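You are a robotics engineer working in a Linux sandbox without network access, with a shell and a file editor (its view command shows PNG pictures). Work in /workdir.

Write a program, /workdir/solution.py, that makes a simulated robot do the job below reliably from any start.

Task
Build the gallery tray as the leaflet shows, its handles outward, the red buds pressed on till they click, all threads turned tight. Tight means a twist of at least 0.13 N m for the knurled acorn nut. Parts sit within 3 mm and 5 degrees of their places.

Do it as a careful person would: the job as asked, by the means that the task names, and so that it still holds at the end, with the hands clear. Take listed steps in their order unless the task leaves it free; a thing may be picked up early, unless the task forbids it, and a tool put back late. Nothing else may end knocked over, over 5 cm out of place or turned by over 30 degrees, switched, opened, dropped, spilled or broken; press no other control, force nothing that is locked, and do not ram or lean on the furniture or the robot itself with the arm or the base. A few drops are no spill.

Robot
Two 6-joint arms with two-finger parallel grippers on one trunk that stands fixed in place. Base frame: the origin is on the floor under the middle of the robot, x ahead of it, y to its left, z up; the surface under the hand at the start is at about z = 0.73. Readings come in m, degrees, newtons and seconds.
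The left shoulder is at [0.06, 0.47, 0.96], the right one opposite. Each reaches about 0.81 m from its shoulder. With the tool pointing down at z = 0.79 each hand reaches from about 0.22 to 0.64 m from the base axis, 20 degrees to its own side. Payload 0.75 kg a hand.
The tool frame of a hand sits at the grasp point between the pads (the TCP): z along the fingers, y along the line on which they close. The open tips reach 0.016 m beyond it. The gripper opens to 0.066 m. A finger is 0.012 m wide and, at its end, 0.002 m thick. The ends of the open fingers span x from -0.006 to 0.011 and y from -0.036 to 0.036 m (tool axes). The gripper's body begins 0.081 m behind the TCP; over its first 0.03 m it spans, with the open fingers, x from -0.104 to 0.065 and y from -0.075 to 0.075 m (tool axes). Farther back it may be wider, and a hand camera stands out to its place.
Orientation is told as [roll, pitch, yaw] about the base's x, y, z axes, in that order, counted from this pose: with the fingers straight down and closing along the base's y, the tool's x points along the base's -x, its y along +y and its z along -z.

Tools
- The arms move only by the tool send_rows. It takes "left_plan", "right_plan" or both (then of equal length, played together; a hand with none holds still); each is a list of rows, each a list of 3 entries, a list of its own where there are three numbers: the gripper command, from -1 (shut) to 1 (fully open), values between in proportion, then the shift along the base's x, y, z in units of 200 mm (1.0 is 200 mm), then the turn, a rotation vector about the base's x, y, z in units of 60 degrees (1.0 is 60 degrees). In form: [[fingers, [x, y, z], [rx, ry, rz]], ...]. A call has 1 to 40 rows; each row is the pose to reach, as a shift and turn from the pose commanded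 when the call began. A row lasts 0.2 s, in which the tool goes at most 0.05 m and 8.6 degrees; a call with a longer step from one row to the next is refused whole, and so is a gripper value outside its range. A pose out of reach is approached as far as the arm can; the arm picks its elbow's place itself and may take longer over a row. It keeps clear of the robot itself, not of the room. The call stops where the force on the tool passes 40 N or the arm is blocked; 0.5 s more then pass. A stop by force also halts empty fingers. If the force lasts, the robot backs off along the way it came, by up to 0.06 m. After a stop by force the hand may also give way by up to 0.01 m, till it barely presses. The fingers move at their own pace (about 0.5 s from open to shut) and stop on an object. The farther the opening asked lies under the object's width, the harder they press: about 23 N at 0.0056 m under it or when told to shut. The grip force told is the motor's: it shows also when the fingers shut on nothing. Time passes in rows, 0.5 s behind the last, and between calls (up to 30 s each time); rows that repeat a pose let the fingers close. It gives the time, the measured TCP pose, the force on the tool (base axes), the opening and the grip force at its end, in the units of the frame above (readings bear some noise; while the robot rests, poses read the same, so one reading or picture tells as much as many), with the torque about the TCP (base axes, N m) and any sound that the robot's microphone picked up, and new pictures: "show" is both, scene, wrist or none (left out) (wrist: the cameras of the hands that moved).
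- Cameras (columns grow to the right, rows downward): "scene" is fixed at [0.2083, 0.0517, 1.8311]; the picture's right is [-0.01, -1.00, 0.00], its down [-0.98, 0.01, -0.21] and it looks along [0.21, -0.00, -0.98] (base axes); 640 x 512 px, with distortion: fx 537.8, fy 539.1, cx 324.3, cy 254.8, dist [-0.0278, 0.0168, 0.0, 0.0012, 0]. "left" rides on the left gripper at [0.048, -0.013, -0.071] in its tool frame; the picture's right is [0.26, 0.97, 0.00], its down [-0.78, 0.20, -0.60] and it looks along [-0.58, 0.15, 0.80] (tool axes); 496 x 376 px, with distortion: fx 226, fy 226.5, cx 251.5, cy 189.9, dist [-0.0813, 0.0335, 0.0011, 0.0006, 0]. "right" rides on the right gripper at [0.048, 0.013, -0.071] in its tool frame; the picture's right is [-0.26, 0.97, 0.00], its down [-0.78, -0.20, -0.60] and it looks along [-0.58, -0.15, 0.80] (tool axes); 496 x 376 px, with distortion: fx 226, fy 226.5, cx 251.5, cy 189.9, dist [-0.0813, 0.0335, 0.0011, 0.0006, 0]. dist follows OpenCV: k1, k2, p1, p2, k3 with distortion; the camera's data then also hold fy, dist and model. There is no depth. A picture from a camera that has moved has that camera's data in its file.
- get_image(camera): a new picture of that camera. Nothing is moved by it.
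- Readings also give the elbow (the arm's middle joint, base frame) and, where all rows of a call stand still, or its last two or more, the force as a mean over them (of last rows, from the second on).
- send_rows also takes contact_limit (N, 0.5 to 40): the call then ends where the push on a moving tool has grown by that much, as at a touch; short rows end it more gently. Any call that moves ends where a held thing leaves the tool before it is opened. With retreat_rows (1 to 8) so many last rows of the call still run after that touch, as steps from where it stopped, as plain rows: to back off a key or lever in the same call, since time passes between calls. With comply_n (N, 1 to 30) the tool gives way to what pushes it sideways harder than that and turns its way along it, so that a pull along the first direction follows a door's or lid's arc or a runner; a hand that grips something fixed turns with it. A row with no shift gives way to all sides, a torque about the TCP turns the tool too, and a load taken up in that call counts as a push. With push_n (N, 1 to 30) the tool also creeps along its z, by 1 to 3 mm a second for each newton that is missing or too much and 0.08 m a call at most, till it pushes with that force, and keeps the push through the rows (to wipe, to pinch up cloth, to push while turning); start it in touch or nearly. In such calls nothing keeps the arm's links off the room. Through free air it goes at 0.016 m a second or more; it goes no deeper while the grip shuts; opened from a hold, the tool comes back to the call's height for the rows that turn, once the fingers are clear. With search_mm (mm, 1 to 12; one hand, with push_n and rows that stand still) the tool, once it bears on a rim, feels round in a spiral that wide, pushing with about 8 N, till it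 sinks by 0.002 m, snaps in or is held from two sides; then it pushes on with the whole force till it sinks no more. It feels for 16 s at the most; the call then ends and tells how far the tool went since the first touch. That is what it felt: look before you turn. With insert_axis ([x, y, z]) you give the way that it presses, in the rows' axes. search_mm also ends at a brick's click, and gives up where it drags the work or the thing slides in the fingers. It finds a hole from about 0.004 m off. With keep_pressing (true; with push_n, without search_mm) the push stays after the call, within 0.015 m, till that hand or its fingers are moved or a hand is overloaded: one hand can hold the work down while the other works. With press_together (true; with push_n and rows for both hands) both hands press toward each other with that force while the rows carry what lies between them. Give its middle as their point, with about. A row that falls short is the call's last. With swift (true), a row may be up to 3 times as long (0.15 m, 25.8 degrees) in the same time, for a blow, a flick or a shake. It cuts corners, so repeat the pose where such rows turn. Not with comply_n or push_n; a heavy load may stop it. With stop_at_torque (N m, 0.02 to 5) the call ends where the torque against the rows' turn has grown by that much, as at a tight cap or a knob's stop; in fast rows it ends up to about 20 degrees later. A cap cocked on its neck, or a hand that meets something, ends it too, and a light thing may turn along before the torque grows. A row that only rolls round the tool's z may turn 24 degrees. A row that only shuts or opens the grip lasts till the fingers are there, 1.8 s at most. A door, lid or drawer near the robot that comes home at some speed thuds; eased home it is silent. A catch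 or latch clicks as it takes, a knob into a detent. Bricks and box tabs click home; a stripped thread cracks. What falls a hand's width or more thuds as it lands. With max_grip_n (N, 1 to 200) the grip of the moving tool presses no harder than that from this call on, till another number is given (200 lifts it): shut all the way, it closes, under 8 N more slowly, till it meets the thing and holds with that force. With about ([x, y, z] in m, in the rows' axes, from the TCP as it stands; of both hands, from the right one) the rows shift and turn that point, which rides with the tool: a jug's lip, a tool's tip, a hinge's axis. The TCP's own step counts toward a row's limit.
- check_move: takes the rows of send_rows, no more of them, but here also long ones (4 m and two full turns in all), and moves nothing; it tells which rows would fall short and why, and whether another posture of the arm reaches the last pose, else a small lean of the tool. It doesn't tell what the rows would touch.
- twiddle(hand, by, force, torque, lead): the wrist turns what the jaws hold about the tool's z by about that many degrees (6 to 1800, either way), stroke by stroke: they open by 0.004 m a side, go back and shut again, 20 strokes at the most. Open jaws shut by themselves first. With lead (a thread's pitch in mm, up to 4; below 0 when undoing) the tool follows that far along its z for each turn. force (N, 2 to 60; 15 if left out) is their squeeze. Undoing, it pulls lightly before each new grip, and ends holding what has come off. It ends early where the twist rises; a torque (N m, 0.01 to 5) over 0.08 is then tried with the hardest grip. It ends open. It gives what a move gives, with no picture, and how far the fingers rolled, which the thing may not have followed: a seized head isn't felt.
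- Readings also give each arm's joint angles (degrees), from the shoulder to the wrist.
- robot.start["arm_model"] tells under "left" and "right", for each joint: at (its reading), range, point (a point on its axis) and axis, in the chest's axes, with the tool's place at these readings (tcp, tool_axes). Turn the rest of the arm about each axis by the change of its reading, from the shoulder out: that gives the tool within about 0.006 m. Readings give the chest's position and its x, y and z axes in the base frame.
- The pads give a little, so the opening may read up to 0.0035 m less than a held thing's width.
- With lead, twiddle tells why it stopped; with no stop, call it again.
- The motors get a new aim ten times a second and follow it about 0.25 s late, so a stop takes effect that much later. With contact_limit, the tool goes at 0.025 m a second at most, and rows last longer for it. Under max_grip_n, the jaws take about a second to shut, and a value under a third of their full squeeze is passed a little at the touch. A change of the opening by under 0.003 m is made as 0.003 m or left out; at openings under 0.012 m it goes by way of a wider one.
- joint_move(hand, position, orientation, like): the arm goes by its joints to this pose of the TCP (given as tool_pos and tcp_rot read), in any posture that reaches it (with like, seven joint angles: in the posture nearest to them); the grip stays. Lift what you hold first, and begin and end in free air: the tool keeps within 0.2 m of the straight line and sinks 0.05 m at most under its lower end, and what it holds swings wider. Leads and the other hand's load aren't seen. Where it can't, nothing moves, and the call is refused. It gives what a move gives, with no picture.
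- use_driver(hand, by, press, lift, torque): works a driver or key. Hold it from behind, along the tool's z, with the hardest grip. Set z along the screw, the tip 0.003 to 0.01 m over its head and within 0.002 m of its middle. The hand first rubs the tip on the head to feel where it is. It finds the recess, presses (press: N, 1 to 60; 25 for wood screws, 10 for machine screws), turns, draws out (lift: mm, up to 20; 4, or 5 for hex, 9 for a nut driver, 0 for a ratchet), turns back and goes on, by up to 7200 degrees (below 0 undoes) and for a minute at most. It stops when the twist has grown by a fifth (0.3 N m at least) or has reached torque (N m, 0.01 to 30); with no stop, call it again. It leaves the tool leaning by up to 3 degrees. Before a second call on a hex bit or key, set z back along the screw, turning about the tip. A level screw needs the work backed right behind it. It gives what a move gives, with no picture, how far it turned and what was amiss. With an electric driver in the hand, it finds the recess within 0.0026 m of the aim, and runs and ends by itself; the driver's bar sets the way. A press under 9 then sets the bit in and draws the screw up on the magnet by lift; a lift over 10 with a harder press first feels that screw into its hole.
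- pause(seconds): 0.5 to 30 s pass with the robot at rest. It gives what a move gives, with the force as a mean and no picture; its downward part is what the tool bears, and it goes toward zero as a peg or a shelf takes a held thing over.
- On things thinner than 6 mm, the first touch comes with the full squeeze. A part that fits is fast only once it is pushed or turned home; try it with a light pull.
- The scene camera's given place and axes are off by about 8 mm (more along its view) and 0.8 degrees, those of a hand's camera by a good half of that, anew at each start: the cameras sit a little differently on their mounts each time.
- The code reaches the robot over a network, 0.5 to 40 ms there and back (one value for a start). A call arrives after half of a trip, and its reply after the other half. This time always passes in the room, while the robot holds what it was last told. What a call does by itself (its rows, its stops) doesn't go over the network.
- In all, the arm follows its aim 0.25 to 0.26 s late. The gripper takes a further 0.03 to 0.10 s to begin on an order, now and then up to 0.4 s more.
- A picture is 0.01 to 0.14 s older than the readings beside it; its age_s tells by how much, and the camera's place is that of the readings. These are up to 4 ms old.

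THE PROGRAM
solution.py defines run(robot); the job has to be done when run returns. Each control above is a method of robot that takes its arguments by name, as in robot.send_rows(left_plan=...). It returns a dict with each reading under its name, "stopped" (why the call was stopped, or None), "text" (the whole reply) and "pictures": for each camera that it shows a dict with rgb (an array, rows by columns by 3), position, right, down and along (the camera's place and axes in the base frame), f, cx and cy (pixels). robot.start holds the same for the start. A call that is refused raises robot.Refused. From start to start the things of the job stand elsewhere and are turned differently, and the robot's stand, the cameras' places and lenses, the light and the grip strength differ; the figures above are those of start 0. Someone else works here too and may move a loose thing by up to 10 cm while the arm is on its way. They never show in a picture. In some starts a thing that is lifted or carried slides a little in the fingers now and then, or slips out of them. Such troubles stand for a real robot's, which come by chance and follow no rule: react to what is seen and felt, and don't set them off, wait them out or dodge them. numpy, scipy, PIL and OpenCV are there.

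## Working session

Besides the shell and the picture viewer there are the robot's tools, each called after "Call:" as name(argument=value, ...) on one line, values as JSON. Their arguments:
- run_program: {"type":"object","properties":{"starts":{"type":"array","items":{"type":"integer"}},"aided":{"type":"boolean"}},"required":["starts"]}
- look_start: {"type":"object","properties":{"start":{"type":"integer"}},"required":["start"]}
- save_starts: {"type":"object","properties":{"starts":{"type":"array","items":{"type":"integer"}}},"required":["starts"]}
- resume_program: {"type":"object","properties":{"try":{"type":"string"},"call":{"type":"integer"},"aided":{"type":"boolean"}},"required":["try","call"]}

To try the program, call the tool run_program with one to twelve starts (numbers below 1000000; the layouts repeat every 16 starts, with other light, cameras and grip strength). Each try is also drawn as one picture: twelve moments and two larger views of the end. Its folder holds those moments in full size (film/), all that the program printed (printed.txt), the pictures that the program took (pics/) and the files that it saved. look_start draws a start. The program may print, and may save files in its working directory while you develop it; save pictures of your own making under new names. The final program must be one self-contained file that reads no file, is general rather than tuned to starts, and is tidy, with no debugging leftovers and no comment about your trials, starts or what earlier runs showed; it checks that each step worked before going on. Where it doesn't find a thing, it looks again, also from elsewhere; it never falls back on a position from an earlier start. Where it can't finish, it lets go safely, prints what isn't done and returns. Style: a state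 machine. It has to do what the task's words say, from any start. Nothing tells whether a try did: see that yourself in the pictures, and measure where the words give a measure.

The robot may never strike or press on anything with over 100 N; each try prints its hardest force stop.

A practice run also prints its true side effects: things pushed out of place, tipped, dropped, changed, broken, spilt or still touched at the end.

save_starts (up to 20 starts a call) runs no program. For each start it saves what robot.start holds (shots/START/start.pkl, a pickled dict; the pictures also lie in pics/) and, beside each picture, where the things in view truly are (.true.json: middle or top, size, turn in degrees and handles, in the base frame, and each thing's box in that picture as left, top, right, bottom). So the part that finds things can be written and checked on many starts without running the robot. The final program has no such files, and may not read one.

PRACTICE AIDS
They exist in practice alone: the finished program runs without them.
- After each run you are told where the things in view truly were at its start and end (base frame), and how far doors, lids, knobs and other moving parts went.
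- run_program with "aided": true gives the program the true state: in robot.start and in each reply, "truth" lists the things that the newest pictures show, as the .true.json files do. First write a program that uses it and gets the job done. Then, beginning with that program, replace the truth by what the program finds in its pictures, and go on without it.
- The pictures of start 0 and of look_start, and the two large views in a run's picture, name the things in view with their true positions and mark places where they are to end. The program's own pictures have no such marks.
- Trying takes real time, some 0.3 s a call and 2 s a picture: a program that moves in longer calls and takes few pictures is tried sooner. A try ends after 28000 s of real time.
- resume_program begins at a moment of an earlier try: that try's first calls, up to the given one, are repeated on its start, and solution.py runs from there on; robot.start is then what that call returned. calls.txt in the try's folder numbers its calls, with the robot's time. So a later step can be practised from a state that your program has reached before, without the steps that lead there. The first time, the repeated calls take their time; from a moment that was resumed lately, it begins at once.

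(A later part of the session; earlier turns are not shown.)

```bash
cd /workdir; cat src/e_arm.py
```

```text
# ---------------------------------------------------------------- the arms

LINKS = np.array([[0, 0, 0], [.0595, 0, .3], [0, 0, .2], [0, 0, .1], [0, 0, .1048], [0, 0, .095]])
LOWEST = np.array([-170, -95, 32, -120, 12, -168]) * DEG
HIGHEST = np.array([170, 67, 165, 120, 120, 168]) * DEG
DOWN = np.diag([-1., 1., -1.])
WIDE_OPEN = .066
WRIST_JUMP = .38 * DEG
YIELDING = np.array([1, 1, 1, 3, 3, 3])
# Points of the gripper (tool axes), each with the least x at which the robot lets it come near its trunk.
GUARDED = np.array([(0, 45, -86, 225), (0, -45, -86, 225), (31, 0, -85, 225), (0, 0, -139, 255), (0, 0, 0, 243)]) * MM


class Setback(Exception):
    """A step didn't work out; the state machine goes on from what it then sees."""


class Stuck(Exception):
    """The job can't be finished."""


def camera_pose(picture):
    left, _, right = np.linalg.svd(np.c_[picture['right'], picture['down'], picture['along']])
    return left @ right, np.array(picture['position'])


class Hand:
    """An arm with its gripper and camera. Poses are true ones: the joints' readings plus the learnt errors."""

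    def __init__(self, robot, world, side):
        self.robot, self.world, self.side, self.sign = robot, world, side, -1 if side == 'left' else 1
        self.shoulder = np.array([.06, -self.sign * .47, .96])
        self.slots, self.errors = world.take_slots(15), np.zeros(15)
        self.lost, self.grip, self.fingers = False, 1., []
        self.held, self.hold, self.caught, self.taken_from = None, 0., False, None
        self.sag, self.unladen, self.laden, self.moves = np.zeros(6), np.zeros(6), False, 0
        self.read(robot.start)
        self.aim, self.last_look = self.chain(self.joints)[:2], self.joints
        self.wander = np.array([.6 * MM] * 3 + [.2 * DEG] * 3) ** 2
        world.covariance[self.slots, self.slots] = np.r_[(np.array([1.5, .4, .55, 2.8, 1.8, 2.6]) * DEG) ** 2,
                                                         (np.array([6, 2.5, 2]) * MM) ** 2, self.wander]
        self.joints = self.inverse(DOWN, np.array([.52, -self.sign * .3, .8]))
        world.measure(self.jacobian()[:3], np.diag((np.array([1.5, 2.5, 1.5]) * MM) ** -2), np.zeros(3))
        self.read(robot.start)
        self.camera = Thing(world, 'camera', *camera_pose(robot.start['pictures'][side]), doubt(4, 4, .4, .4), self)
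        self.mount = self.camera.own_R, self.camera.own_p
        self.fingers = [Thing(world, 'finger' + end, *self.pose(), np.zeros((6, 6)), self) for end in '+-']
        world.hands.append(self)
        self.read(robot.start)

    def chain(self, joints):
        """The tool's axes and place by the readings alone, and each joint's axis and place."""
        R, p, axes, places = np.eye(3), self.shoulder, [], []
        for angle, axis, link in zip(joints, 'zyyzyz', LINKS):
            axes.append(R[:, 2] * self.sign if axis == 'z' else R[:, 1])
            places.append(p)
            R = R @ (rot_z(self.sign * angle) if axis == 'z' else rot_y(angle))
            p = p + R @ link
        return R, p, np.array(axes), np.array(places)

    def inverse(self, R, p):
        """The joints' angles for one pose or a stack of them."""
        x, y, z = np.moveaxis(p - (LINKS[4, 2] + LINKS[5, 2]) * R[..., 2] - self.shoulder, -1, 0)
        far, upper, fore = np.sqrt(x * x + y * y + z * z), norm(LINKS[1]), LINKS[2, 2] + LINKS[3, 2]
        swivel, lean = np.arctan2(y, x), np.arctan2(np.hypot(x, y), z)
        first = lean - np.arccos(np.minimum((upper ** 2 + far ** 2 - fore ** 2) / (2 * upper * far), 1))
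        second = lean + np.arccos(np.minimum((fore ** 2 + far ** 2 - upper ** 2) / (2 * fore * far), 1))
        first = first - np.arctan2(LINKS[1, 0], LINKS[1, 2])
        along = np.stack([np.sin(second) * np.cos(swivel), np.sin(second) * np.sin(swivel), np.cos(second)], -1)
        across = np.stack([-np.sin(swivel), np.cos(swivel), 0 * swivel], -1)
        W = np.stack([np.cross(across, along), across, along], -2) @ R
        twist, roll = np.arctan2(W[..., 1, 2], W[..., 0, 2]), np.arctan2(W[..., 2, 1], -W[..., 2, 0])
        return np.stack([self.sign * swivel, first, second - first, self.sign * twist,
                         np.arccos(np.clip(W[..., 2, 2], -1, 1)), self.sign * roll], -1)

    def solve(self, R, p, near=None):
        """The readings at which the tool truly has this pose."""
        joints = self.inverse(turn(-self.errors[12:]) @ R, p - self.errors[6:9] - self.errors[9:12]) - self.errors[:6]
        middle = 0 if near is None else near[5]
        joints[..., 5] = (joints[..., 5] - middle + np.pi) % (2 * np.pi) - np.pi + middle
        return joints

    def room_from_trunk(self, joints):
        """For a stack of readings, how far the gripper stays from where the robot won't let it go."""
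        R, p = np.eye(3), self.shoulder
        for angles, axis, link in zip(joints.T, 'zyyzyz', LINKS):
            R = R @ Rotation.from_rotvec(np.outer(angles, (0, 0, self.sign) if axis == 'z' else (0, 1, 0))).as_matrix()
            p = p + R @ link
        x, _, z = (p[:, None] + GUARDED[:, :3] @ R.transpose(0, 2, 1)).T
        return (x.T + .55 * np.maximum(z.T - .866, 0) - GUARDED[:, 3]).min(1)

    def effort(self, R, p, start=None):
        """The cost of poses: for joints near their limits, for nearness to the trunk and for the way from start."""
        joints = self.solve(R, p)
        ease = np.array(np.minimum(joints - LOWEST, HIGHEST - joints).min(-1) / (14 * DEG))
        near = (ease > 0) & (p[..., 0] + .14 * np.minimum(-R[..., 0, 2], 0) < .32)
        if near.any():
            ease[near] = np.minimum(ease[near], self.room_from_trunk(joints[near]) / (15 * MM))
        way = 0 if start is None else .12 * abs(joints - start).max(-1)
        return np.where(ease > 0, .5 * np.maximum(1 - ease, 0) + way, np.inf)

    def pose(self):
        R, p = self.chain(self.joints + self.errors[:6])[:2]
        return turn(self.errors[12:]) @ R, p + self.errors[6:9] + self.errors[9:12]

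    @property
    def R(self):
        return self.pose()[0]

    @property
    def p(self):
        return self.pose()[1]

    def jacobian(self):
        _, p, axes, places = self.chain(self.joints + self.errors[:6])
        J = np.zeros((6, len(self.world.covariance)))
        J[:, self.slots] = np.c_[np.r_[np.cross(axes, p - places).T, axes.T], np.eye(6)[:, :3], np.eye(6)]
        return J

    def correct(self, change):
        self.errors += change

    def forget_posture(self, kept):
        """Lets the part of the error that goes with posture and load fade."""
        slots, covariance = self.slots[9:], self.world.covariance
        self.errors[9:] *= kept
        covariance[slots] *= kept
        covariance[:, slots] *= kept
        covariance[slots, slots] += (1 - kept ** 2) * self.wander

    def stand_at(self, joints, opening):
        moved = norm((joints - self.last_look) * [1, 1, 1, .6, .6, .25])
        self.forget_posture(np.exp(-(moved / .45) ** 2 - moved / 2))
        self.last_look = joints
        self.set_readings(joints, opening)

    def set_readings(self, joints, opening):
        self.joints, self.opening = joints, opening
        for finger_, end in zip(self.fingers, (1, -1)):
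            finger_.own_p = np.array([0, end * opening / 2, 0])

    def read(self, reply):
        name = self.side + '_'
        R = Rotation.from_euler('xyz', reply[name + 'tcp_rot'], degrees=True).as_matrix() @ DOWN
        self.set_readings(np.delete(reply[name + 'joint angles'], 2) * DEG, reply[name + 'opening'])
        self.sharpen(R, np.array(reply[name + 'tool_pos']))
        self.twist = -(reply[name + 'wrist_torque'] @ R[:, 2])

    def read_camera(self, picture):
        R, p = camera_pose(picture)
        R = R @ self.mount[0].T
        self.sharpen(R, p - R @ self.mount[1])

    def sharpen(self, R, p):
        """Refines the joints' angles by the tool's pose, which is told more finely."""
        rough_R, rough_p, axes, places = self.chain(self.joints)
        J = np.r_[np.cross(axes, rough_p - places).T / (.1 * MM), axes.T / (.06 * DEG), np.eye(6) / (.08 * DEG)]
        miss = np.r_[(p - rough_p) / (.1 * MM), turn_of(R @ rough_R.T) / (.06 * DEG), [0] * 6]
        self.joints = self.joints + np.linalg.lstsq(J, miss, rcond=None)[0]

    def send(self, rows, aim, **options):
        try:
            reply = self.robot.send_rows(**{self.side + '_plan': rows}, **options)
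        except self.robot.Refused as refusal:
            raise Setback(f'a move was refused: {refusal}')
        self.read(reply)
        self.aim = aim
        if reply['stopped']:
            self.aim = self.chain(self.joints)[:2]
            if 'stop_at_torque' not in options or 'left the tool' in reply['stopped']:
                raise Setback(reply['stopped'])
        return reply

    def begin(self, R, p):
        """A first move, by the joints, after which the commanded pose is known."""
        angles = Rotation.from_matrix(R @ DOWN).as_euler('xyz', degrees=True)
        posture = np.insert(self.inverse(R, p) / DEG, 2, 0)
        try:
            self.read(self.robot.joint_move(hand=self.side, position=p.tolist(), orientation=angles.tolist(),
                                            like=posture.tolist()))
            self.aim = R, p
        except self.robot.Refused as refusal:
            print(f'The {self.side} arm starts from where it is: {refusal}')

    def slackness(self, joints):
        """How far each joint comes to rest past its aim under its load, and the play that its friction leaves it."""
        _, p, axes, places = self.chain(joints)
        elbow, wrist, tool = ((np.cross(UP, point - places) * axes).sum(1) for point in (places[2], places[4], p))
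        levers = .35 * elbow * (np.arange(6) == 1) + .35 * wrist + .3 * tool
        return self.sag + 3 * DEG * levers, np.array([.33, .2 + 1.4 * abs(levers[1]), .45, .1, .08, .33]) * DEG

    def follow(self, path, touching):
        """Plays a path of joint readings, each joint led by its sag and play; learns the sag unless touching."""
        sag, play = self.slackness(self.joints)
        lead = self.inverse(*self.aim) + sag - self.joints
        lead = np.clip(((lead + np.pi) % (2 * np.pi) - np.pi) / play, -1, 1)
        aims, last = [], len(path) - 1
        for index in range(last):
            ahead = path[min(index + 3, last)] - path[max(min(index, last - 3), 0)]
            lead = np.where(abs(ahead) > np.array([.03, .04, .05, .08, .06, .1]) * DEG, np.sign(ahead), lead / 2)
            sag, play = self.slackness(path[index + 1])
            aims.append(path[index + 1] - sag + lead * play)
        poses, told = [self.chain(joints)[:2] for joints in aims], ''
        while poses:
            (R0, p0), rows = self.aim, []
            R, p = R0, p0
            while poses and len(rows) < 40 and (not rows or norm(rows[-1][2]) < 2.7):
                step, (R, p) = (R, p), poses[0]
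                part = min(1, .048 / max(norm(p - step[1]), 1e-9), 8.4 * DEG / max(norm(turn_of(R @ step[0].T)), 1e-9))
                if part < 1:
                    R, p = turn(turn_of(R @ step[0].T) * part) @ step[0], step[1] + (p - step[1]) * part
                else:
                    poses.pop(0)
                rows.append([self.grip, ((p - p0) / .2).tolist(), (turn_of(R @ R0.T) / (60 * DEG)).tolist()])
            told += self.send(rows, (R, p))['text']
        excess, most = self.joints - aims[-1] - sag, (5 if self.laden else 1.2) * DEG
        if not touching and (abs(excess + lead * play) < most + play).all():
            self.moves += 1
            change = np.where(abs(lead) == 1, (excess + lead * play) / min(self.moves, 3),
                              excess - np.clip(excess, -1.2 * play - .1 * DEG, 1.2 * play + .1 * DEG))
            self.sag = np.clip(self.sag + change, -.8 * most, .8 * most)
        return told

    def change_load(self, laden):
        """Has the sag learnt anew: a heavy part was taken up or put down."""
        if laden != self.laden:
            self.sag, self.unladen = self.sag if laden else self.unladen, self.sag
        self.laden, self.moves = laden, int(not laden)

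    def leg(self, start, R, p, pace, straight=True):
        """The joint readings, row by row, from start to a pose; pace is in m a row."""
        goal = self.solve(R, p, start if straight and norm(turn_of(self.chain(start)[0] @ R.T)) < .3 else None)
        if min((goal - LOWEST).min(), (HIGHEST - goal).min()) < -9 * DEG:
            raise Setback('a pose is out of reach')
        first, last = self.chain(start)[1], self.chain(goal)[1]

        def between(part):
            joints = start + (goal - start) * part
            turned, curved = self.chain(joints)[:2]
            direct = first + (last - first) * part
            place = direct if straight else np.r_[curved[:2], direct[2]]
            found = self.inverse(turned, place)
            found[5] += 2 * np.pi * np.round((joints[5] - found[5]) / (2 * np.pi))
            return found if found[4] > 6 * DEG and abs(found - joints).max() < .5 else joints

        probes = [self.chain(between(part))[:2] for part in np.linspace(0, 1, 9)]
        length = 8 * max(norm(b[1] - a[1]) for a, b in zip(probes, probes[1:]))
        angle = 8 * max(norm(turn_of(b[0] @ a[0].T)) for a, b in zip(probes, probes[1:]))
        rows = max(length / pace, angle / (min(pace / .03, 1) ** .5 * 7 * DEG))
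        if rows < 1 and length < 6 * MM:
            return [between(.7), goal]
        count = int(np.ceil(rows)) + 2
        speeds = np.minimum(np.minimum(np.arange(1, count + 1) / 1.6, np.arange(count, 0, -1) ** 1.5 / 4), 1)
        return [between(part) for part in np.cumsum(speeds) / speeds.sum()]

    def go(self, *legs, touching=False):
        """Runs through legs (R, p, pace[, straight]); returns what the robot told."""
        path = [self.joints]
        for leg in legs:
            path += self.leg(path[-1], *leg)
        told = self.follow(np.array(path), touching)
        if not touching and norm(self.p - legs[-1][1]) > (.045 if self.laden else .025):
            raise Setback('the arm fell short of its aim')
        return told

    def settle(self, R, p, tolerance, tries=3):
        for _ in range(tries):
            if norm((p - self.p) * [1, 1, .5]) < tolerance and norm(turn_of(R @ self.R.T)) < tolerance / .06:
                return
            self.go((R, p, .02))

    def levers(self, points):
        """How points that ride on the tool move with each joint (points x 3 x 6)."""
        _, _, axes, places = self.chain(self.joints + self.errors[:6])
        return np.cross(axes, points[:, None] - places - self.errors[6:9]).transpose(0, 2, 1)

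    def line_up(self, own, targets, tolerance):
        """Brings points (tool axes) to where the shoulder alone lowers them on to their targets.

        Elbow and forearm stick and jump, so only the swivel and the wrist make the correction.
        """
        for attempt in range(5):
            points = self.p + own @ self.R.T
            J, miss = self.levers(points), targets - points
            J = np.r_[J[:, :2].reshape(-1, 6), 3 * J[:, 2].mean(0)[None], .03 * np.eye(6)[5:]]
            miss = np.r_[miss[:, :2].ravel(), 3 * miss[:, 2].mean(), 0]

            def fitted(free, pitch=0.):
                change = pitch * np.eye(6)[4]
                change[free] = np.linalg.lstsq(J[:, free], miss - J @ change, rcond=None)[0]
                return np.linalg.norm((miss - J @ change)[:-2].reshape(-1, 2), axis=1).max(), change

            pitch = fitted([0, 1, 4, 5])[1][4]
            pitch = np.sign(pitch) * np.clip(abs(pitch), WRIST_JUMP, 1.5 * DEG)
            left, change = min(fitted([0, 1, 5]), fitted([0, 1, 5], pitch), key=lambda f: f[0] + .05 * abs(f[1][4]))
            if fitted([1])[0] < max(tolerance, left + .25 * MM) + .15 * MM * attempt:
                return
            change[1] = 0
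            self.follow(self.joints + np.outer([0, .6, 1], change), False)

    def sink(self, height, firmly=False):
        """Lowers the tool to a height by the shoulder alone; firmly makes up once for what it falls short."""
        told, beyond = '', 0
        for _ in range(1 + firmly):
            drop = self.p[2] - height
            if drop > .7 * MM:
                beyond += drop * bool(told)
                parts = np.r_[np.linspace(0, 1, int(drop / (3 * MM)) + 2), 1]
                angle = (drop + beyond) / -self.levers(self.p[None])[0, 2, 1]
                told += ' ' + self.follow(self.joints + np.outer(parts * angle, np.eye(6)[1]), True)
        return told

    def pushing(self, depth):
        """The change of the joints' aims that presses straight down, as if to go deeper by so much."""
        lever = self.levers(self.p[None])[0, 2]
        return -depth * YIELDING * lever / (lever @ (YIELDING * lever))

    def press(self, depth, pace=3 * MM):
        """Presses on what the tool touches; returns what the robot told."""
        parts = np.r_[np.linspace(0, 1, int(depth / pace) + 2), 1]
        return self.follow(self.joints + np.outer(parts, self.pushing(depth)), True)

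    def relax(self):
        """Takes back the push on whatever the tool is touching."""
        self.follow(np.array([self.joints] * 2), True)

    def wiggle(self, R, p, radius, depth, yaw=0.):
        """Pressing down, feels round p at the present height in a growing spiral; turns to and fro by up to yaw."""
        path, push, p = [self.joints], self.pushing(depth), np.r_[p[:2], self.p[2]]
        for row in range(1, 25):
            part, angle = min(row / 18, 1), row * 2 * np.pi / 9
            turned = rot_z(yaw * part * np.sin(.6 * angle)) @ R
            path.append(self.solve(turned, p + radius * part * level(angle), path[0]) + push)
        self.follow(np.array(path + [self.solve(R, p, path[0]) + push] * 2), True)

    def set_grip(self, width):
        """Opens to this width, or shuts with None, in the rows that follow."""
        self.grip = -1. if width is None else float(np.clip(2 * width / WIDE_OPEN - 1, -1, 1))

    def work_fingers(self, width):
        self.set_grip(width)
        self.send([[self.grip, [0, 0, 0], [0, 0, 0]]], self.aim)

    def roll(self, angle, step=23.8 * DEG, **options):
        """Turns the tool about its own axis: clockwise, seen from behind, for an angle above 0."""
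        R, p = self.aim
        angles = np.linspace(0, angle, int(np.ceil(abs(angle) / step)) + 1)[1:]
        rows = [[self.grip, [0, 0, 0], (R[:, 2] * a / (60 * DEG)).tolist()] for a in angles]
        return self.send(rows, (R @ rot_z(angle), p), **options)
```

```bash
cd /workdir; cat src/g_work.py
```

```text
# ---------------------------------------------------------------- handling

DROOP_PER_MM = 5.6
CARRYING_PACE = {'frame': .012, 'plate': .02, 'rail': .024}


class Worker:
    """What the hands do: look, fetch, put down, drag and mount. The left hand builds; the right one helps."""

    def __init__(self, robot):
        self.robot, self.world, self.segmenter = robot, World(), Segmenter()
        self.left, self.right = (Hand(robot, self.world, side) for side in ('left', 'right'))
        self.planner = Planner(self.world, self.left)
        self.views, self.parked, self.patches, self.unseen, self.subject = [], set(), None, None, None

    @property
    def frame(self):
        frames = self.world.known('frame')
        if not frames:
            raise Setback('the frame is not where it was')
        return frames[0]

    def take_view(self, hand):
        picture = self.robot.get_image(camera=hand.side)['pictures'][hand.side]
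        hand.read_camera(picture)
        return View(hand, picture, self.segmenter(picture['rgb']))

    def take_in(self, view):
        fits = self.world.observe(view)
        near = np.linalg.norm(self.patches - view.eye, axis=1) < .31
        self.unseen &= ~(near & view.shows(self.patches, 15) & (view.label_at(view.project(self.patches)) != FINGER))
        self.views = self.views[-7:] + [view]
        return fits

    def look(self, hand, *watchers):
        """Takes in a picture of each hand; what the first one holds may have slid since the last."""
        if hand.held:
            self.check_hold(hand)
            self.loosen_hold(hand, .3, (.5, .4, .15) if hand.held.kind in DROOP else (.4, 1, .4))
        return [self.take_in(self.take_view(each)) for each in (hand, *watchers)][0]

    def loosen_hold(self, hand, shift, turns):
        hand.held.loosen(doubt_about(hand.R, hand.held.p - hand.p - hand.R @ TIP, (shift, shift / 3, shift), turns))

    def check_hold(self, hand):
        if hand.opening < max(hand.hold - 5.5 * MM, .4 * hand.hold):
            raise Setback(f'the {hand.held.kind} slipped out of the fingers')

    def look_from(self, hand, pose):
        self.use(hand)
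        if not hand.held:
            hand.set_grip(WIDE_OPEN)
        self.travel(hand, *pose)
        return self.look(hand)

    def survey(self):
        """Looks over the table with both hands, and learns the arms' errors from what they see."""
        views = []
        for hand in self.world.hands:
            hand.begin(DOWN, np.array([.33, .04 - hand.sign * .3, .98]))
        for hand in (self.right, self.left):
            self.use(hand)
            hand.set_grip(WIDE_OPEN)
            for x, y, z, yaw, pitch in ((.45, .1, .96, -25, 18), (.32, .06, .92, -20, 0), (.43, .22, .93, 5, 0),
                                        (.5, .24, .93, -80, 0), (.33, .36, .93, -5, 0), (.47, .36, .95, 65, 8)):
                R = rot_z(-hand.sign * yaw * DEG) @ rot_y(-pitch * DEG) @ DOWN
                hand.go((R, np.array([x, -hand.sign * y + .04, z]), .04, False))
                views.append(self.take_view(hand))
        with self.world.looking_back():
            if not self.world.calibrate(views):
                raise Setback('the mat is nowhere to be seen')
            self.patches = self.planner.mat_grid(*(BOARD + [.08, .06]), .025)
            self.unseen = np.ones(len(self.patches), bool)
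            for view in views:
                self.take_in(view)

    def search(self, found, near, sight=-UP):
        """Looks at one unseen patch of the table after another, from near on, till found() holds."""
        while self.unseen.any() and not found():
            open_ = self.patches[self.unseen]
            first = open_[np.linalg.norm(open_ - near, axis=1).argmin()]
            target = open_[np.linalg.norm(open_ - first, axis=1) < .09].mean(0)
            self.unseen &= np.linalg.norm(self.patches - first, axis=1) > .03
            for hand in sorted(self.world.hands, key=lambda h: norm(h.shoulder - target) + .1 * (h in self.parked)):
                pose = self.planner.viewpoint(hand, target, .23, self.skyline(), sight)
                if pose:
                    self.look_from(hand, pose)
                    with self.world.looking_back():
                        self.world.locate_missing(self.views)
                    break
        return found()

    def find(self, kind):
        """The loose parts of a kind; if none is known, the table is searched, twice over and from two sides."""
        for sight in (-UP, unit(np.array([-.4, .3, -1]))):
            if not self.world.loose(kind):
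                self.unseen[:], self.views = True, []
                self.search(lambda: bool(self.world.loose(kind)), self.world.last_seen.get(kind, self.world.mat.p), sight)
        if not self.world.loose(kind):
            raise Stuck(f'no loose {kind} is to be found')
        return self.world.loose(kind)

    def skyline(self):
        """The height above which things can be carried."""
        tops = [t.cloud()[:, 2].max() for t in self.world.things if t.parent not in self.world.hands]
        return max(tops + [MAT_TOP + (.035 if self.world.known('frame') else .08)]) + .018

    def cruising_height(self, hand, R):
        """The tool's height for passing over everything; a handle that is held by its end may swing down."""
        own = gripper_corners(WIDE_OPEN)
        if hand.held:
            own = np.r_[own, CLOUDS[hand.held.kind] @ hand.held.own_R.T + hand.held.own_p]
        depth = -(own @ R[2]).min()
        if hand.held and hand.held.kind == 'handle' and norm(hand.held.own_p - TIP) > .025:
            depth = .1
        return self.skyline() + depth + .01 * hand.laden

    def close_to(self, hand, R, p, distance, angle):
        return norm((p - hand.p)[:2]) < distance and norm(turn_of(R @ hand.R.T)) < angle * DEG

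    def travel(self, hand, R, p):
        """Goes up, over everything and down to a pose."""
        pace, legs = CARRYING_PACE.get(hand.held and hand.held.kind, .04), []
        if not self.close_to(hand, R, p, .022, 22):
            high = max(self.cruising_height(hand, hand.R), self.cruising_height(hand, R))
            for _ in range(2 * (pace < .04)):
                if hand.p[2] < high - 8 * MM:
                    hand.go((hand.R, np.r_[hand.p[:2], high], .5 * pace))
            if hand.p[2] < high - 3 * MM:
                legs.append((hand.R, np.r_[hand.p[:2], high], .75 * pace))
            legs.append((R, np.r_[p[:2], max(high, p[2])], pace, False))
        if not legs or legs[-1][1][2] > p[2]:
            legs.append((R, p, .65 * pace))
        hand.go(*legs)

    def park(self, hand):
        if hand not in self.parked:
            self.travel(hand, DOWN, np.array([.31, .04 - hand.sign * .42, .95]))
            self.parked.add(hand)

    def use(self, hand):
        self.park(self.left if hand is self.right else self.right)
        self.parked.discard(hand)

    def post_watcher(self):
        """Sets the right hand where it sees the frame slantwise, clear of the left one and of what that holds."""
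        R, p = self.frame.pose()
        sweep = np.concatenate([p + footprint('plate') @ R.T + z * UP for z in (.08, .12, .16, .2)])
        sweep = np.r_[sweep, sweep[-len(sweep) // 2:] - [.13, 0, -.05], BODY_FACE @ self.left.R.T + self.left.p]
        for distance in (.26, .3, .35, .4, .46):
            pose = self.planner.viewpoint(self.right, p + .06 * UP, distance, self.skyline(),
                                          unit(np.array([.35, .7, -.55])), sweep)
            if pose:
                self.right.set_grip(WIDE_OPEN)
                self.travel(self.right, *pose)
                self.parked.discard(self.right)
                return [self.right]
        return []

    def grasp(self, thing, hands, grips, goals):
        """Goes to a thing, looks at it from close by and shuts the fingers on it; returns thing, hand and grip."""
        looked, misfits = None, 0
        for _ in range(7):
            self.subject, plan = thing, self.planner.best_pick(thing, hands, grips(thing), goals(thing))
            if not plan:
                raise Setback(f'there is no way to take the {thing.kind}')
            _, hand, grip = plan
            cloud = thing.cloud()
            top = cloud[np.linalg.norm((cloud - grip.pad)[:, :2], axis=1) < .045, 2].max()
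            above = grip.p + UP * max(.025, top + .012 - (grip.p + grip.R @ TIP)[2])
            hand.set_grip(grip.width)
            if hand is looked and self.close_to(hand, grip.R, above, 7 * MM, 17):
                break
            self.use(hand)
            self.travel(hand, grip.R, above)
            fit = self.look(hand).get(thing)
            looked, root = hand, thing.parent or thing
            if not root.lost and not (fit and fit.taken):
                misfits += 1
                pose = self.planner.viewpoint(hand, thing.middle, .18, self.skyline(), unit(level(2 * misfits) / 3 - UP))
                root.loosen(doubt(2, 2, 8, 8) if thing.kind in RADIUS else doubt(3, 3, 2, 1.5))
                fit = self.look_from(hand, pose).get(thing) if pose else None
                if misfits > 2 or misfits > 1 and not (fit and fit.taken):
                    self.world.forget(root)
                looked = None
            if root.lost:
                near = [t for t in self.world.loose(thing.kind) if norm(t.p - thing.p) < .04]
                if not near:
                    raise Setback(f'the {thing.kind} is not where it was')
                thing, looked = near[0], looked if misfits < 2 else hand
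        else:
            raise Setback(f'the {thing.kind} cannot be made out')
        hand.settle(grip.R, np.r_[above[:2], min(above[2], hand.p[2])], 2 * MM, 1)
        hand.go((grip.R, grip.p + 5 * MM * UP, .012))
        hand.settle(grip.R, grip.p + 5 * MM * UP, 3 * MM, 1)
        hand.line_up(((grip.pad - grip.p) @ grip.R)[None], grip.pad[None], (.7 if thing.kind == 'nut' else 1.1) * MM)
        hand.sink(grip.p[2] - 1.5 * MM * (thing.kind == 'plate'), firmly=True)
        hand.work_fingers(None)
        hand.hold = grip.hold
        if not max(grip.hold - 4.5 * MM, .45 * grip.hold) < hand.opening < grip.hold + 3.5 * MM:
            thing.loosen(doubt(3, 1, 5, 10) if thing.kind in RADIUS else doubt(3, 1, .5, 2))
            hand.work_fingers(grip.width)
            raise Setback(f'the fingers did not close on the {thing.kind}')
        return thing, hand, grip

    def pick(self, thing, hands, mounting, goals):
        """Takes a thing and lifts it; returns the hand that holds it."""
        thing, hand, grip = self.grasp(thing, hands, lambda t: self.planner.grips(t, mounting), goals)
        R, p = hand.pose()
        squared = swing(grip.closing, R[:, 1])
        pad = grip.pad - R[:, 1] * ((grip.pad - p) @ R[:, 1])
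        pose = squared @ thing.R, pad + squared @ (thing.p - grip.pad)
        hand.held, hand.taken_from = thing, thing.pose()
        turns = (1, 3, 3) if thing.kind in RADIUS else (4 if thing.kind == 'plate' else 2.5, 2, 1)

        def hold(degrees):
            own_R, own_p = drooped(*pose, pad, degrees)
            own_R, own_p, lever = R.T @ own_R, (own_p - p) @ R, (own_p - pad) @ R
            spread = doubt_about(hand.R, hand.R @ lever, (.9, .25, .9), turns)
            thing.put(hand.R @ own_R, hand.p + hand.R @ own_p, spread, hand)

        expected = np.mean(DROOP.get(thing.kind, 0))
        hold(expected)
        if thing.kind in DROOP:
            hand.change_load(True)
            relief = turn(unit(np.cross(UP, pose[1] - pad)) * -expected * DEG)
            R, p = relief @ R, pad + relief @ (p - pad)
            nearer = self.planner.haul(hand, pose[1]) * (thing.kind == 'frame')
            if nearer.any():
                hand.go((R, p + .02 * UP, .006), (R, p + nearer + .032 * UP, .005), touching=True)
                self.loosen_hold(hand, .5, (2, 2, 6))
            hand.go((R, p + nearer + .05 * UP, .006))
            if thing.kind == 'plate':
                hold(np.clip((hand.opening / MM - 2.3) * DROOP_PER_MM, 0, 26))
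            self.look(hand)
        return hand

    def let_go(self, hand, spare, rise):
        """Opens the fingers by spare, leaves the thing where it is and rises; returns the thing."""
        thing, hand.held = hand.held, None
        if thing:
            thing.put(*thing.pose(), doubt(1.5, 1.5, 4, 4) if thing.kind in RADIUS else doubt(2, 2.5, 1.5, 1))
        hand.work_fingers(min(hand.opening + spare, WIDE_OPEN))
        if thing and thing.kind in DROOP:
            hand.change_load(False)
        hand.go((hand.R, hand.p + rise * UP, .015))
        return thing

    def place_for(self, hand, preference):
        """The tool's pose, the held thing's and the fingers' spare opening for putting it down; None if nowhere."""
        thing, obstacles = hand.held, self.planner.obstacles(hand.held)
        back = Goals(hand.taken_from[:1], hand.taken_from[1:], [0], spare=6 * MM)
        for goals in (self.planner.free_places(thing, preference), back):
            _, R, p, index = self.planner.best_goal(hand, thing.own_R, thing.own_p, hand.opening, goals, hand.joints,
                                                    obstacles)
            if R is not None:
                return R, p, goals.Rs[index], goals.ps[index], goals.spare
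        return None

    def put_down(self, hand, preference):
        thing, place = hand.held, None
        for attempt in range(4):
            place = self.place_for(hand, preference) or place
            if not place:
                raise Setback(f'there is no place for the {thing.kind}')
            R, p, resting_R, resting_p, spare = place
            if attempt and self.close_to(hand, R, p, .022, 22):
                break
            self.travel(hand, R, p + UP * (.04 if thing.kind in DROOP else .022))
            self.look(hand)
        hand.settle(R, np.r_[p[:2], hand.p[2]], 3 * MM, 1)
        hand.go((R, p + 4 * MM * UP, .01))
        hand.go((R, p - UP * {'frame': 12, 'plate': 7, 'rail': 5}.get(thing.kind, 2) * MM, .003), touching=True)
        self.check_hold(hand)
        middle = thing.middle
        self.let_go(hand, spare, .06 if thing.kind == 'frame' else .035)
        if thing.kind in RADIUS and abs(resting_R[2, 2]) > .8:
            thing.put(np.eye(3), np.r_[middle[:2], self.world.floor_at(middle)], doubt(2.5, .5, 2, 2))
        else:
            thing.put(resting_R, np.r_[thing.p[:2], resting_p[2]], doubt(3, 1, 3, 3))
            self.look(hand)

    def transfer(self, things, preference):
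        """Moves the one of these things that is moved most easily to a better place, standing up if it can be."""
        def goals(thing):
            return self.planner.free_places(thing, preference)

        plans = [(self.planner.best_pick(t, self.world.hands, self.planner.grips(t, False), goals(t)), t) for t in things]
        thing = min(plans, key=lambda entry: (entry[0][0] if entry[0] else 50) + entry[1].failures)[1]
        self.put_down(self.pick(thing, self.world.hands, False, goals), preference)

    def drag(self, plate, R, p):
        """Draws the frame, by the rim of the plate on it, to this pose."""
        frame, shift = self.frame, (p - self.frame.p) * [1, 1, 0]
        pinch = max(PINCHES['plate'], key=lambda entry: unit(plate.R @ (np.array(entry[0]) * [1, 1, 0])) @ shift)
        _, hand, _ = self.grasp(plate, [self.left], lambda t: self.planner.large_grips(t, [pinch], (0, 15)),
                                lambda t: None)
        turned = swing(frame.R[:, 0], R[:, 0] * np.sign(R[:, 0] @ frame.R[:, 0]))
        tool, start = turned @ hand.R, hand.p + 1.5 * MM * UP
        way = (p + turned @ (start - frame.p) - start) * [1, 1, 0]
        out = unit(turned @ plate.R @ (np.array(pinch[0]) * [1, 1, 0]))
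        for part in (.4, .7, 1) if norm(way) > .08 else (1,):
            before = hand.p
            hand.go((tool, start + way - (1 - part) * out * (way @ out), .012), touching=True)
            origin = frame.p + (hand.p - before) * [1, 1, 0]
            frame.put(frame.R, origin, doubt_about(np.eye(3), origin - hand.p, (2, 2, .5), (.3, .3, 4)))
            self.look(hand)
            if hand.opening < 1 * MM or frame.lost:
                break
        hand.relax()
        self.let_go(hand, 10 * MM, .06)
        frame.loosen(doubt(2, .3, .2, 1.5))
        self.inspect(frame.p, 2)

    def inspect(self, target, count):
        """Looks down on a place on the tray from several sides."""
        for angle in (-100, 20, 140)[:count]:
            pose = self.planner.viewpoint(self.left, target + .03 * UP, .22, self.skyline(),
                                          unit(.4 * level(angle * DEG) - UP))
            if pose:
                self.look_from(self.left, pose)

    def mount(self, seats):
        """Brings the part in the left hand over the studs of one of these seats and down on to it."""
        hand, thing, goals = self.left, self.left.held, self.planner.seat_goals(self.frame, seats)
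        _, R, _, index = self.planner.best_goal(hand, thing.own_R, thing.own_p, hand.opening, goals, hand.joints,
                                                self.planner.obstacles(thing))
        if R is None:
            raise Setback(f'the {thing.kind} cannot be brought to its seat')
        fitting = Fitting(self, goals.seats[index], self.frame.R.T @ goals.Rs[index])
        if not fitting.engage():
            fitting.seat.failures += 1
            raise Setback(f'the {thing.kind} does not go on')
        hand.caught = True
        return fitting

    def attach(self, thing, seat):
        """From now on the thing rides on the frame."""
        frame = self.frame
        R = max((frame.R @ R for R in seat.turns), key=lambda R: R[:, 0] @ thing.R[:, 0])
        spread = doubt(.4, .3, *(1, 1) if thing.kind in RADIUS else (.1, .4 if thing.kind == 'handle' else .15))
        if thing.kind in LARGE:
            frame.loosen(doubt(norm((frame.p + frame.R @ seat.p - thing.p)[:2]) / MM, 0, 0, .3))
        thing.put(R, frame.p + frame.R @ seat.p, spread, frame)
        seat.part = thing

    def seated(self, thing, seat):
        """Whether a large part is seen to lie on its seat."""
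        holes = (seat.holes @ thing.R.T + thing.p - self.frame.p) @ self.frame.R
        return any((abs(holes - seat.holes @ R.T - seat.p) < np.array([6, 6, 5]) * MM).all() for R in seat.turns)

    def free_hands(self):
        """After a setback: puts down what is held, or lets go of it where it is, and rises."""
        for hand in self.world.hands:
            if hand in self.parked:
                continue
            thing = hand.held
            try:
                if thing and not hand.caught:
                    self.check_hold(hand)
                    hand.go((hand.R, np.r_[hand.p[:2], max(hand.p[2], self.cruising_height(hand, hand.R))], .012))
                    if thing.kind in RADIUS and not self.world.known('frame'):
                        self.find('frame')
                    self.put_down(hand, self.planner.handy(thing.kind))
            except Setback:
                self.lower(hand)
            hand.caught = False
            self.let_go(hand, 7 * MM, np.clip(.9 - hand.p[2], .005, .07))

    def lower(self, hand):
        """Brings what the hand still holds down to whatever lies under it; what has fallen is forgotten."""
        thing = hand.held
        if not thing:
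            return
        try:
            self.check_hold(hand)
        except Setback:
            self.world.forget(thing)
            hand.held = None
            if thing.kind in DROOP:
                hand.change_load(False)
            return
        cloud, (R, p) = thing.cloud(), hand.pose()
        drop = (cloud[:, 2] - self.world.floor_at(cloud)).min()
        for depth in np.linspace(0, drop, int(max(drop, 0) / .01) + 2)[1:] if drop > 0 else ():
            hand.go((R, p - depth * UP, .006), touching=True)
            if hand.p[2] - p[2] + depth > 6 * MM:
                break


class Fitting:
    """The left hand with a part over its seat. turn is the part's turn there, or the tool's with a round part."""

    def __init__(self, worker, seat, turn_):
        self.worker, self.hand, self.thing, self.seat, self.turn = worker, worker.left, worker.left.held, seat, turn_
        self.watchers, self.round = [], seat.kind in RADIUS

    def aim(self, gap):
        """The tool's pose with the part's underside this far (mm) above the studs' tops."""
        R, p = self.worker.frame.pose()
        tool = R @ self.turn if self.round else R @ self.turn @ self.thing.own_R.T
        if self.seat.kind in ('baluster', 'rosette'):
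            axis = tool @ self.thing.own_R[:, 2]
            tool = turn(.7 * turn_of(swing(axis, R[:, 2] * np.sign(axis[2])))) @ tool
        return tool, p + R @ [*self.seat.p[:2], self.seat.top + gap * MM] - tool @ self.thing.own_p

    def tops(self):
        """The ends of the studs, one for each of the part's holes."""
        R, p = self.worker.frame.pose()
        studs = self.seat.holes @ self.turn.T + self.seat.p
        return p + np.c_[studs[:, :2], np.where(abs(studs[:, 0]) < .01, .0756, .078)] @ R.T

    def gaps(self):
        """For each hole how far (mm) it lies above the end of its stud."""
        return (self.seat.holes @ self.thing.R.T + self.thing.p - self.tops())[:, 2] / MM

    def look(self):
        self.worker.look(self.hand, *self.watchers)

    def centre(self, gap, tolerance, beside=0):
        """Hovers this far (mm) above the studs, where the shoulder will bring the holes down on them, or beside."""
        R, p = self.aim(gap)
        self.hand.go((R, p + beside, .008))
        self.hand.settle(R, p + beside, 3 * MM, 2)
        self.hand.line_up(self.seat.holes @ self.thing.own_R.T + self.thing.own_p, self.tops() + beside, tolerance * MM)

    def sink(self, gap):
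        return self.hand.sink(self.aim(gap)[1][2])

    def engage(self):
        """Gets the part's holes over the studs' ends; returns whether it did."""
        for attempt in range(4):
            self.worker.travel(self.hand, *self.aim(28))
            if self.thing.kind in DROOP and not self.watchers:
                self.watchers = self.worker.post_watcher()
            self.look()
            for gap in (12,) if self.round else (20, 12, 7):
                self.hand.go((*self.aim(gap), .01))
                self.look()
            if self.round and abs(self.thing.own_R[2, 2]) < np.cos(12 * DEG):
                raise Setback(f'the {self.thing.kind} has turned in the fingers')
            if (self.feel_in if self.seat.kind in ('nut', 'bud') else self.slip_on)(attempt):
                return True
            self.hand.go((self.hand.R, self.hand.p + .012 * UP, .008), touching=True)
            self.worker.loosen_hold(self.hand, .8, (2, 2, .5))
            self.worker.frame.loosen(doubt(.5, 0, 0, .2))
        return False

    def slip_on(self, attempt):
        """Lowers a part that the studs pass through."""
        depth = -7 if self.round else -9
        self.centre(4 if self.round else 5, .5 if self.round else .7)
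        self.sink(depth)
        for wiggled in (False, True):
            if wiggled:
                self.hand.wiggle(*self.aim(0), (2.6 + .5 * attempt) * MM, 7 * MM, 0 if self.round else .9 * DEG)
            if not self.round:
                self.worker.loosen_hold(self.hand, .5, (2, 1, .3))
                self.look()
            if self.gaps().max() < (-3.8 if self.round else -2.5):
                return True
        return False

    def height(self):
        return self.hand.chain(self.hand.joints)[1][2] / MM

    def feel_in(self, attempt):
        """Lowers a cap: it is on when it sinks deeper than where it bore on the stud's end beside its hole."""
        self.centre(4, 1, self.aim(0)[0][:, 1] * 3.5 * MM * (-1) ** attempt)
        self.sink(-5)
        bearing, self.top = self.height(), self.gaps()[0]
        self.centre(self.top + 3.5, .4)
        self.sink(self.top - 6)
        if self.height() > bearing - 1.2:
            self.hand.wiggle(*self.aim(0), (2.2 + .4 * attempt) * MM, 5 * MM)
        return self.height() < bearing - 1.2

    def push_home(self):
        """Slides the part down the studs to its seat."""
        depth = (self.seat.p[2] - self.seat.top) / MM
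        for gap in np.r_[np.linspace(self.gaps().mean(), depth + 4, 2 + int(-depth / 18))[1:], depth - 2.5]:
            self.hand.go((*self.aim(gap), .007), touching=True)
            if self.gaps().min() > gap + 5.5:
                self.hand.wiggle(*self.aim(gap), 1.8 * MM, 7 * MM)
                if self.gaps().min() > gap + 7:
                    break
```

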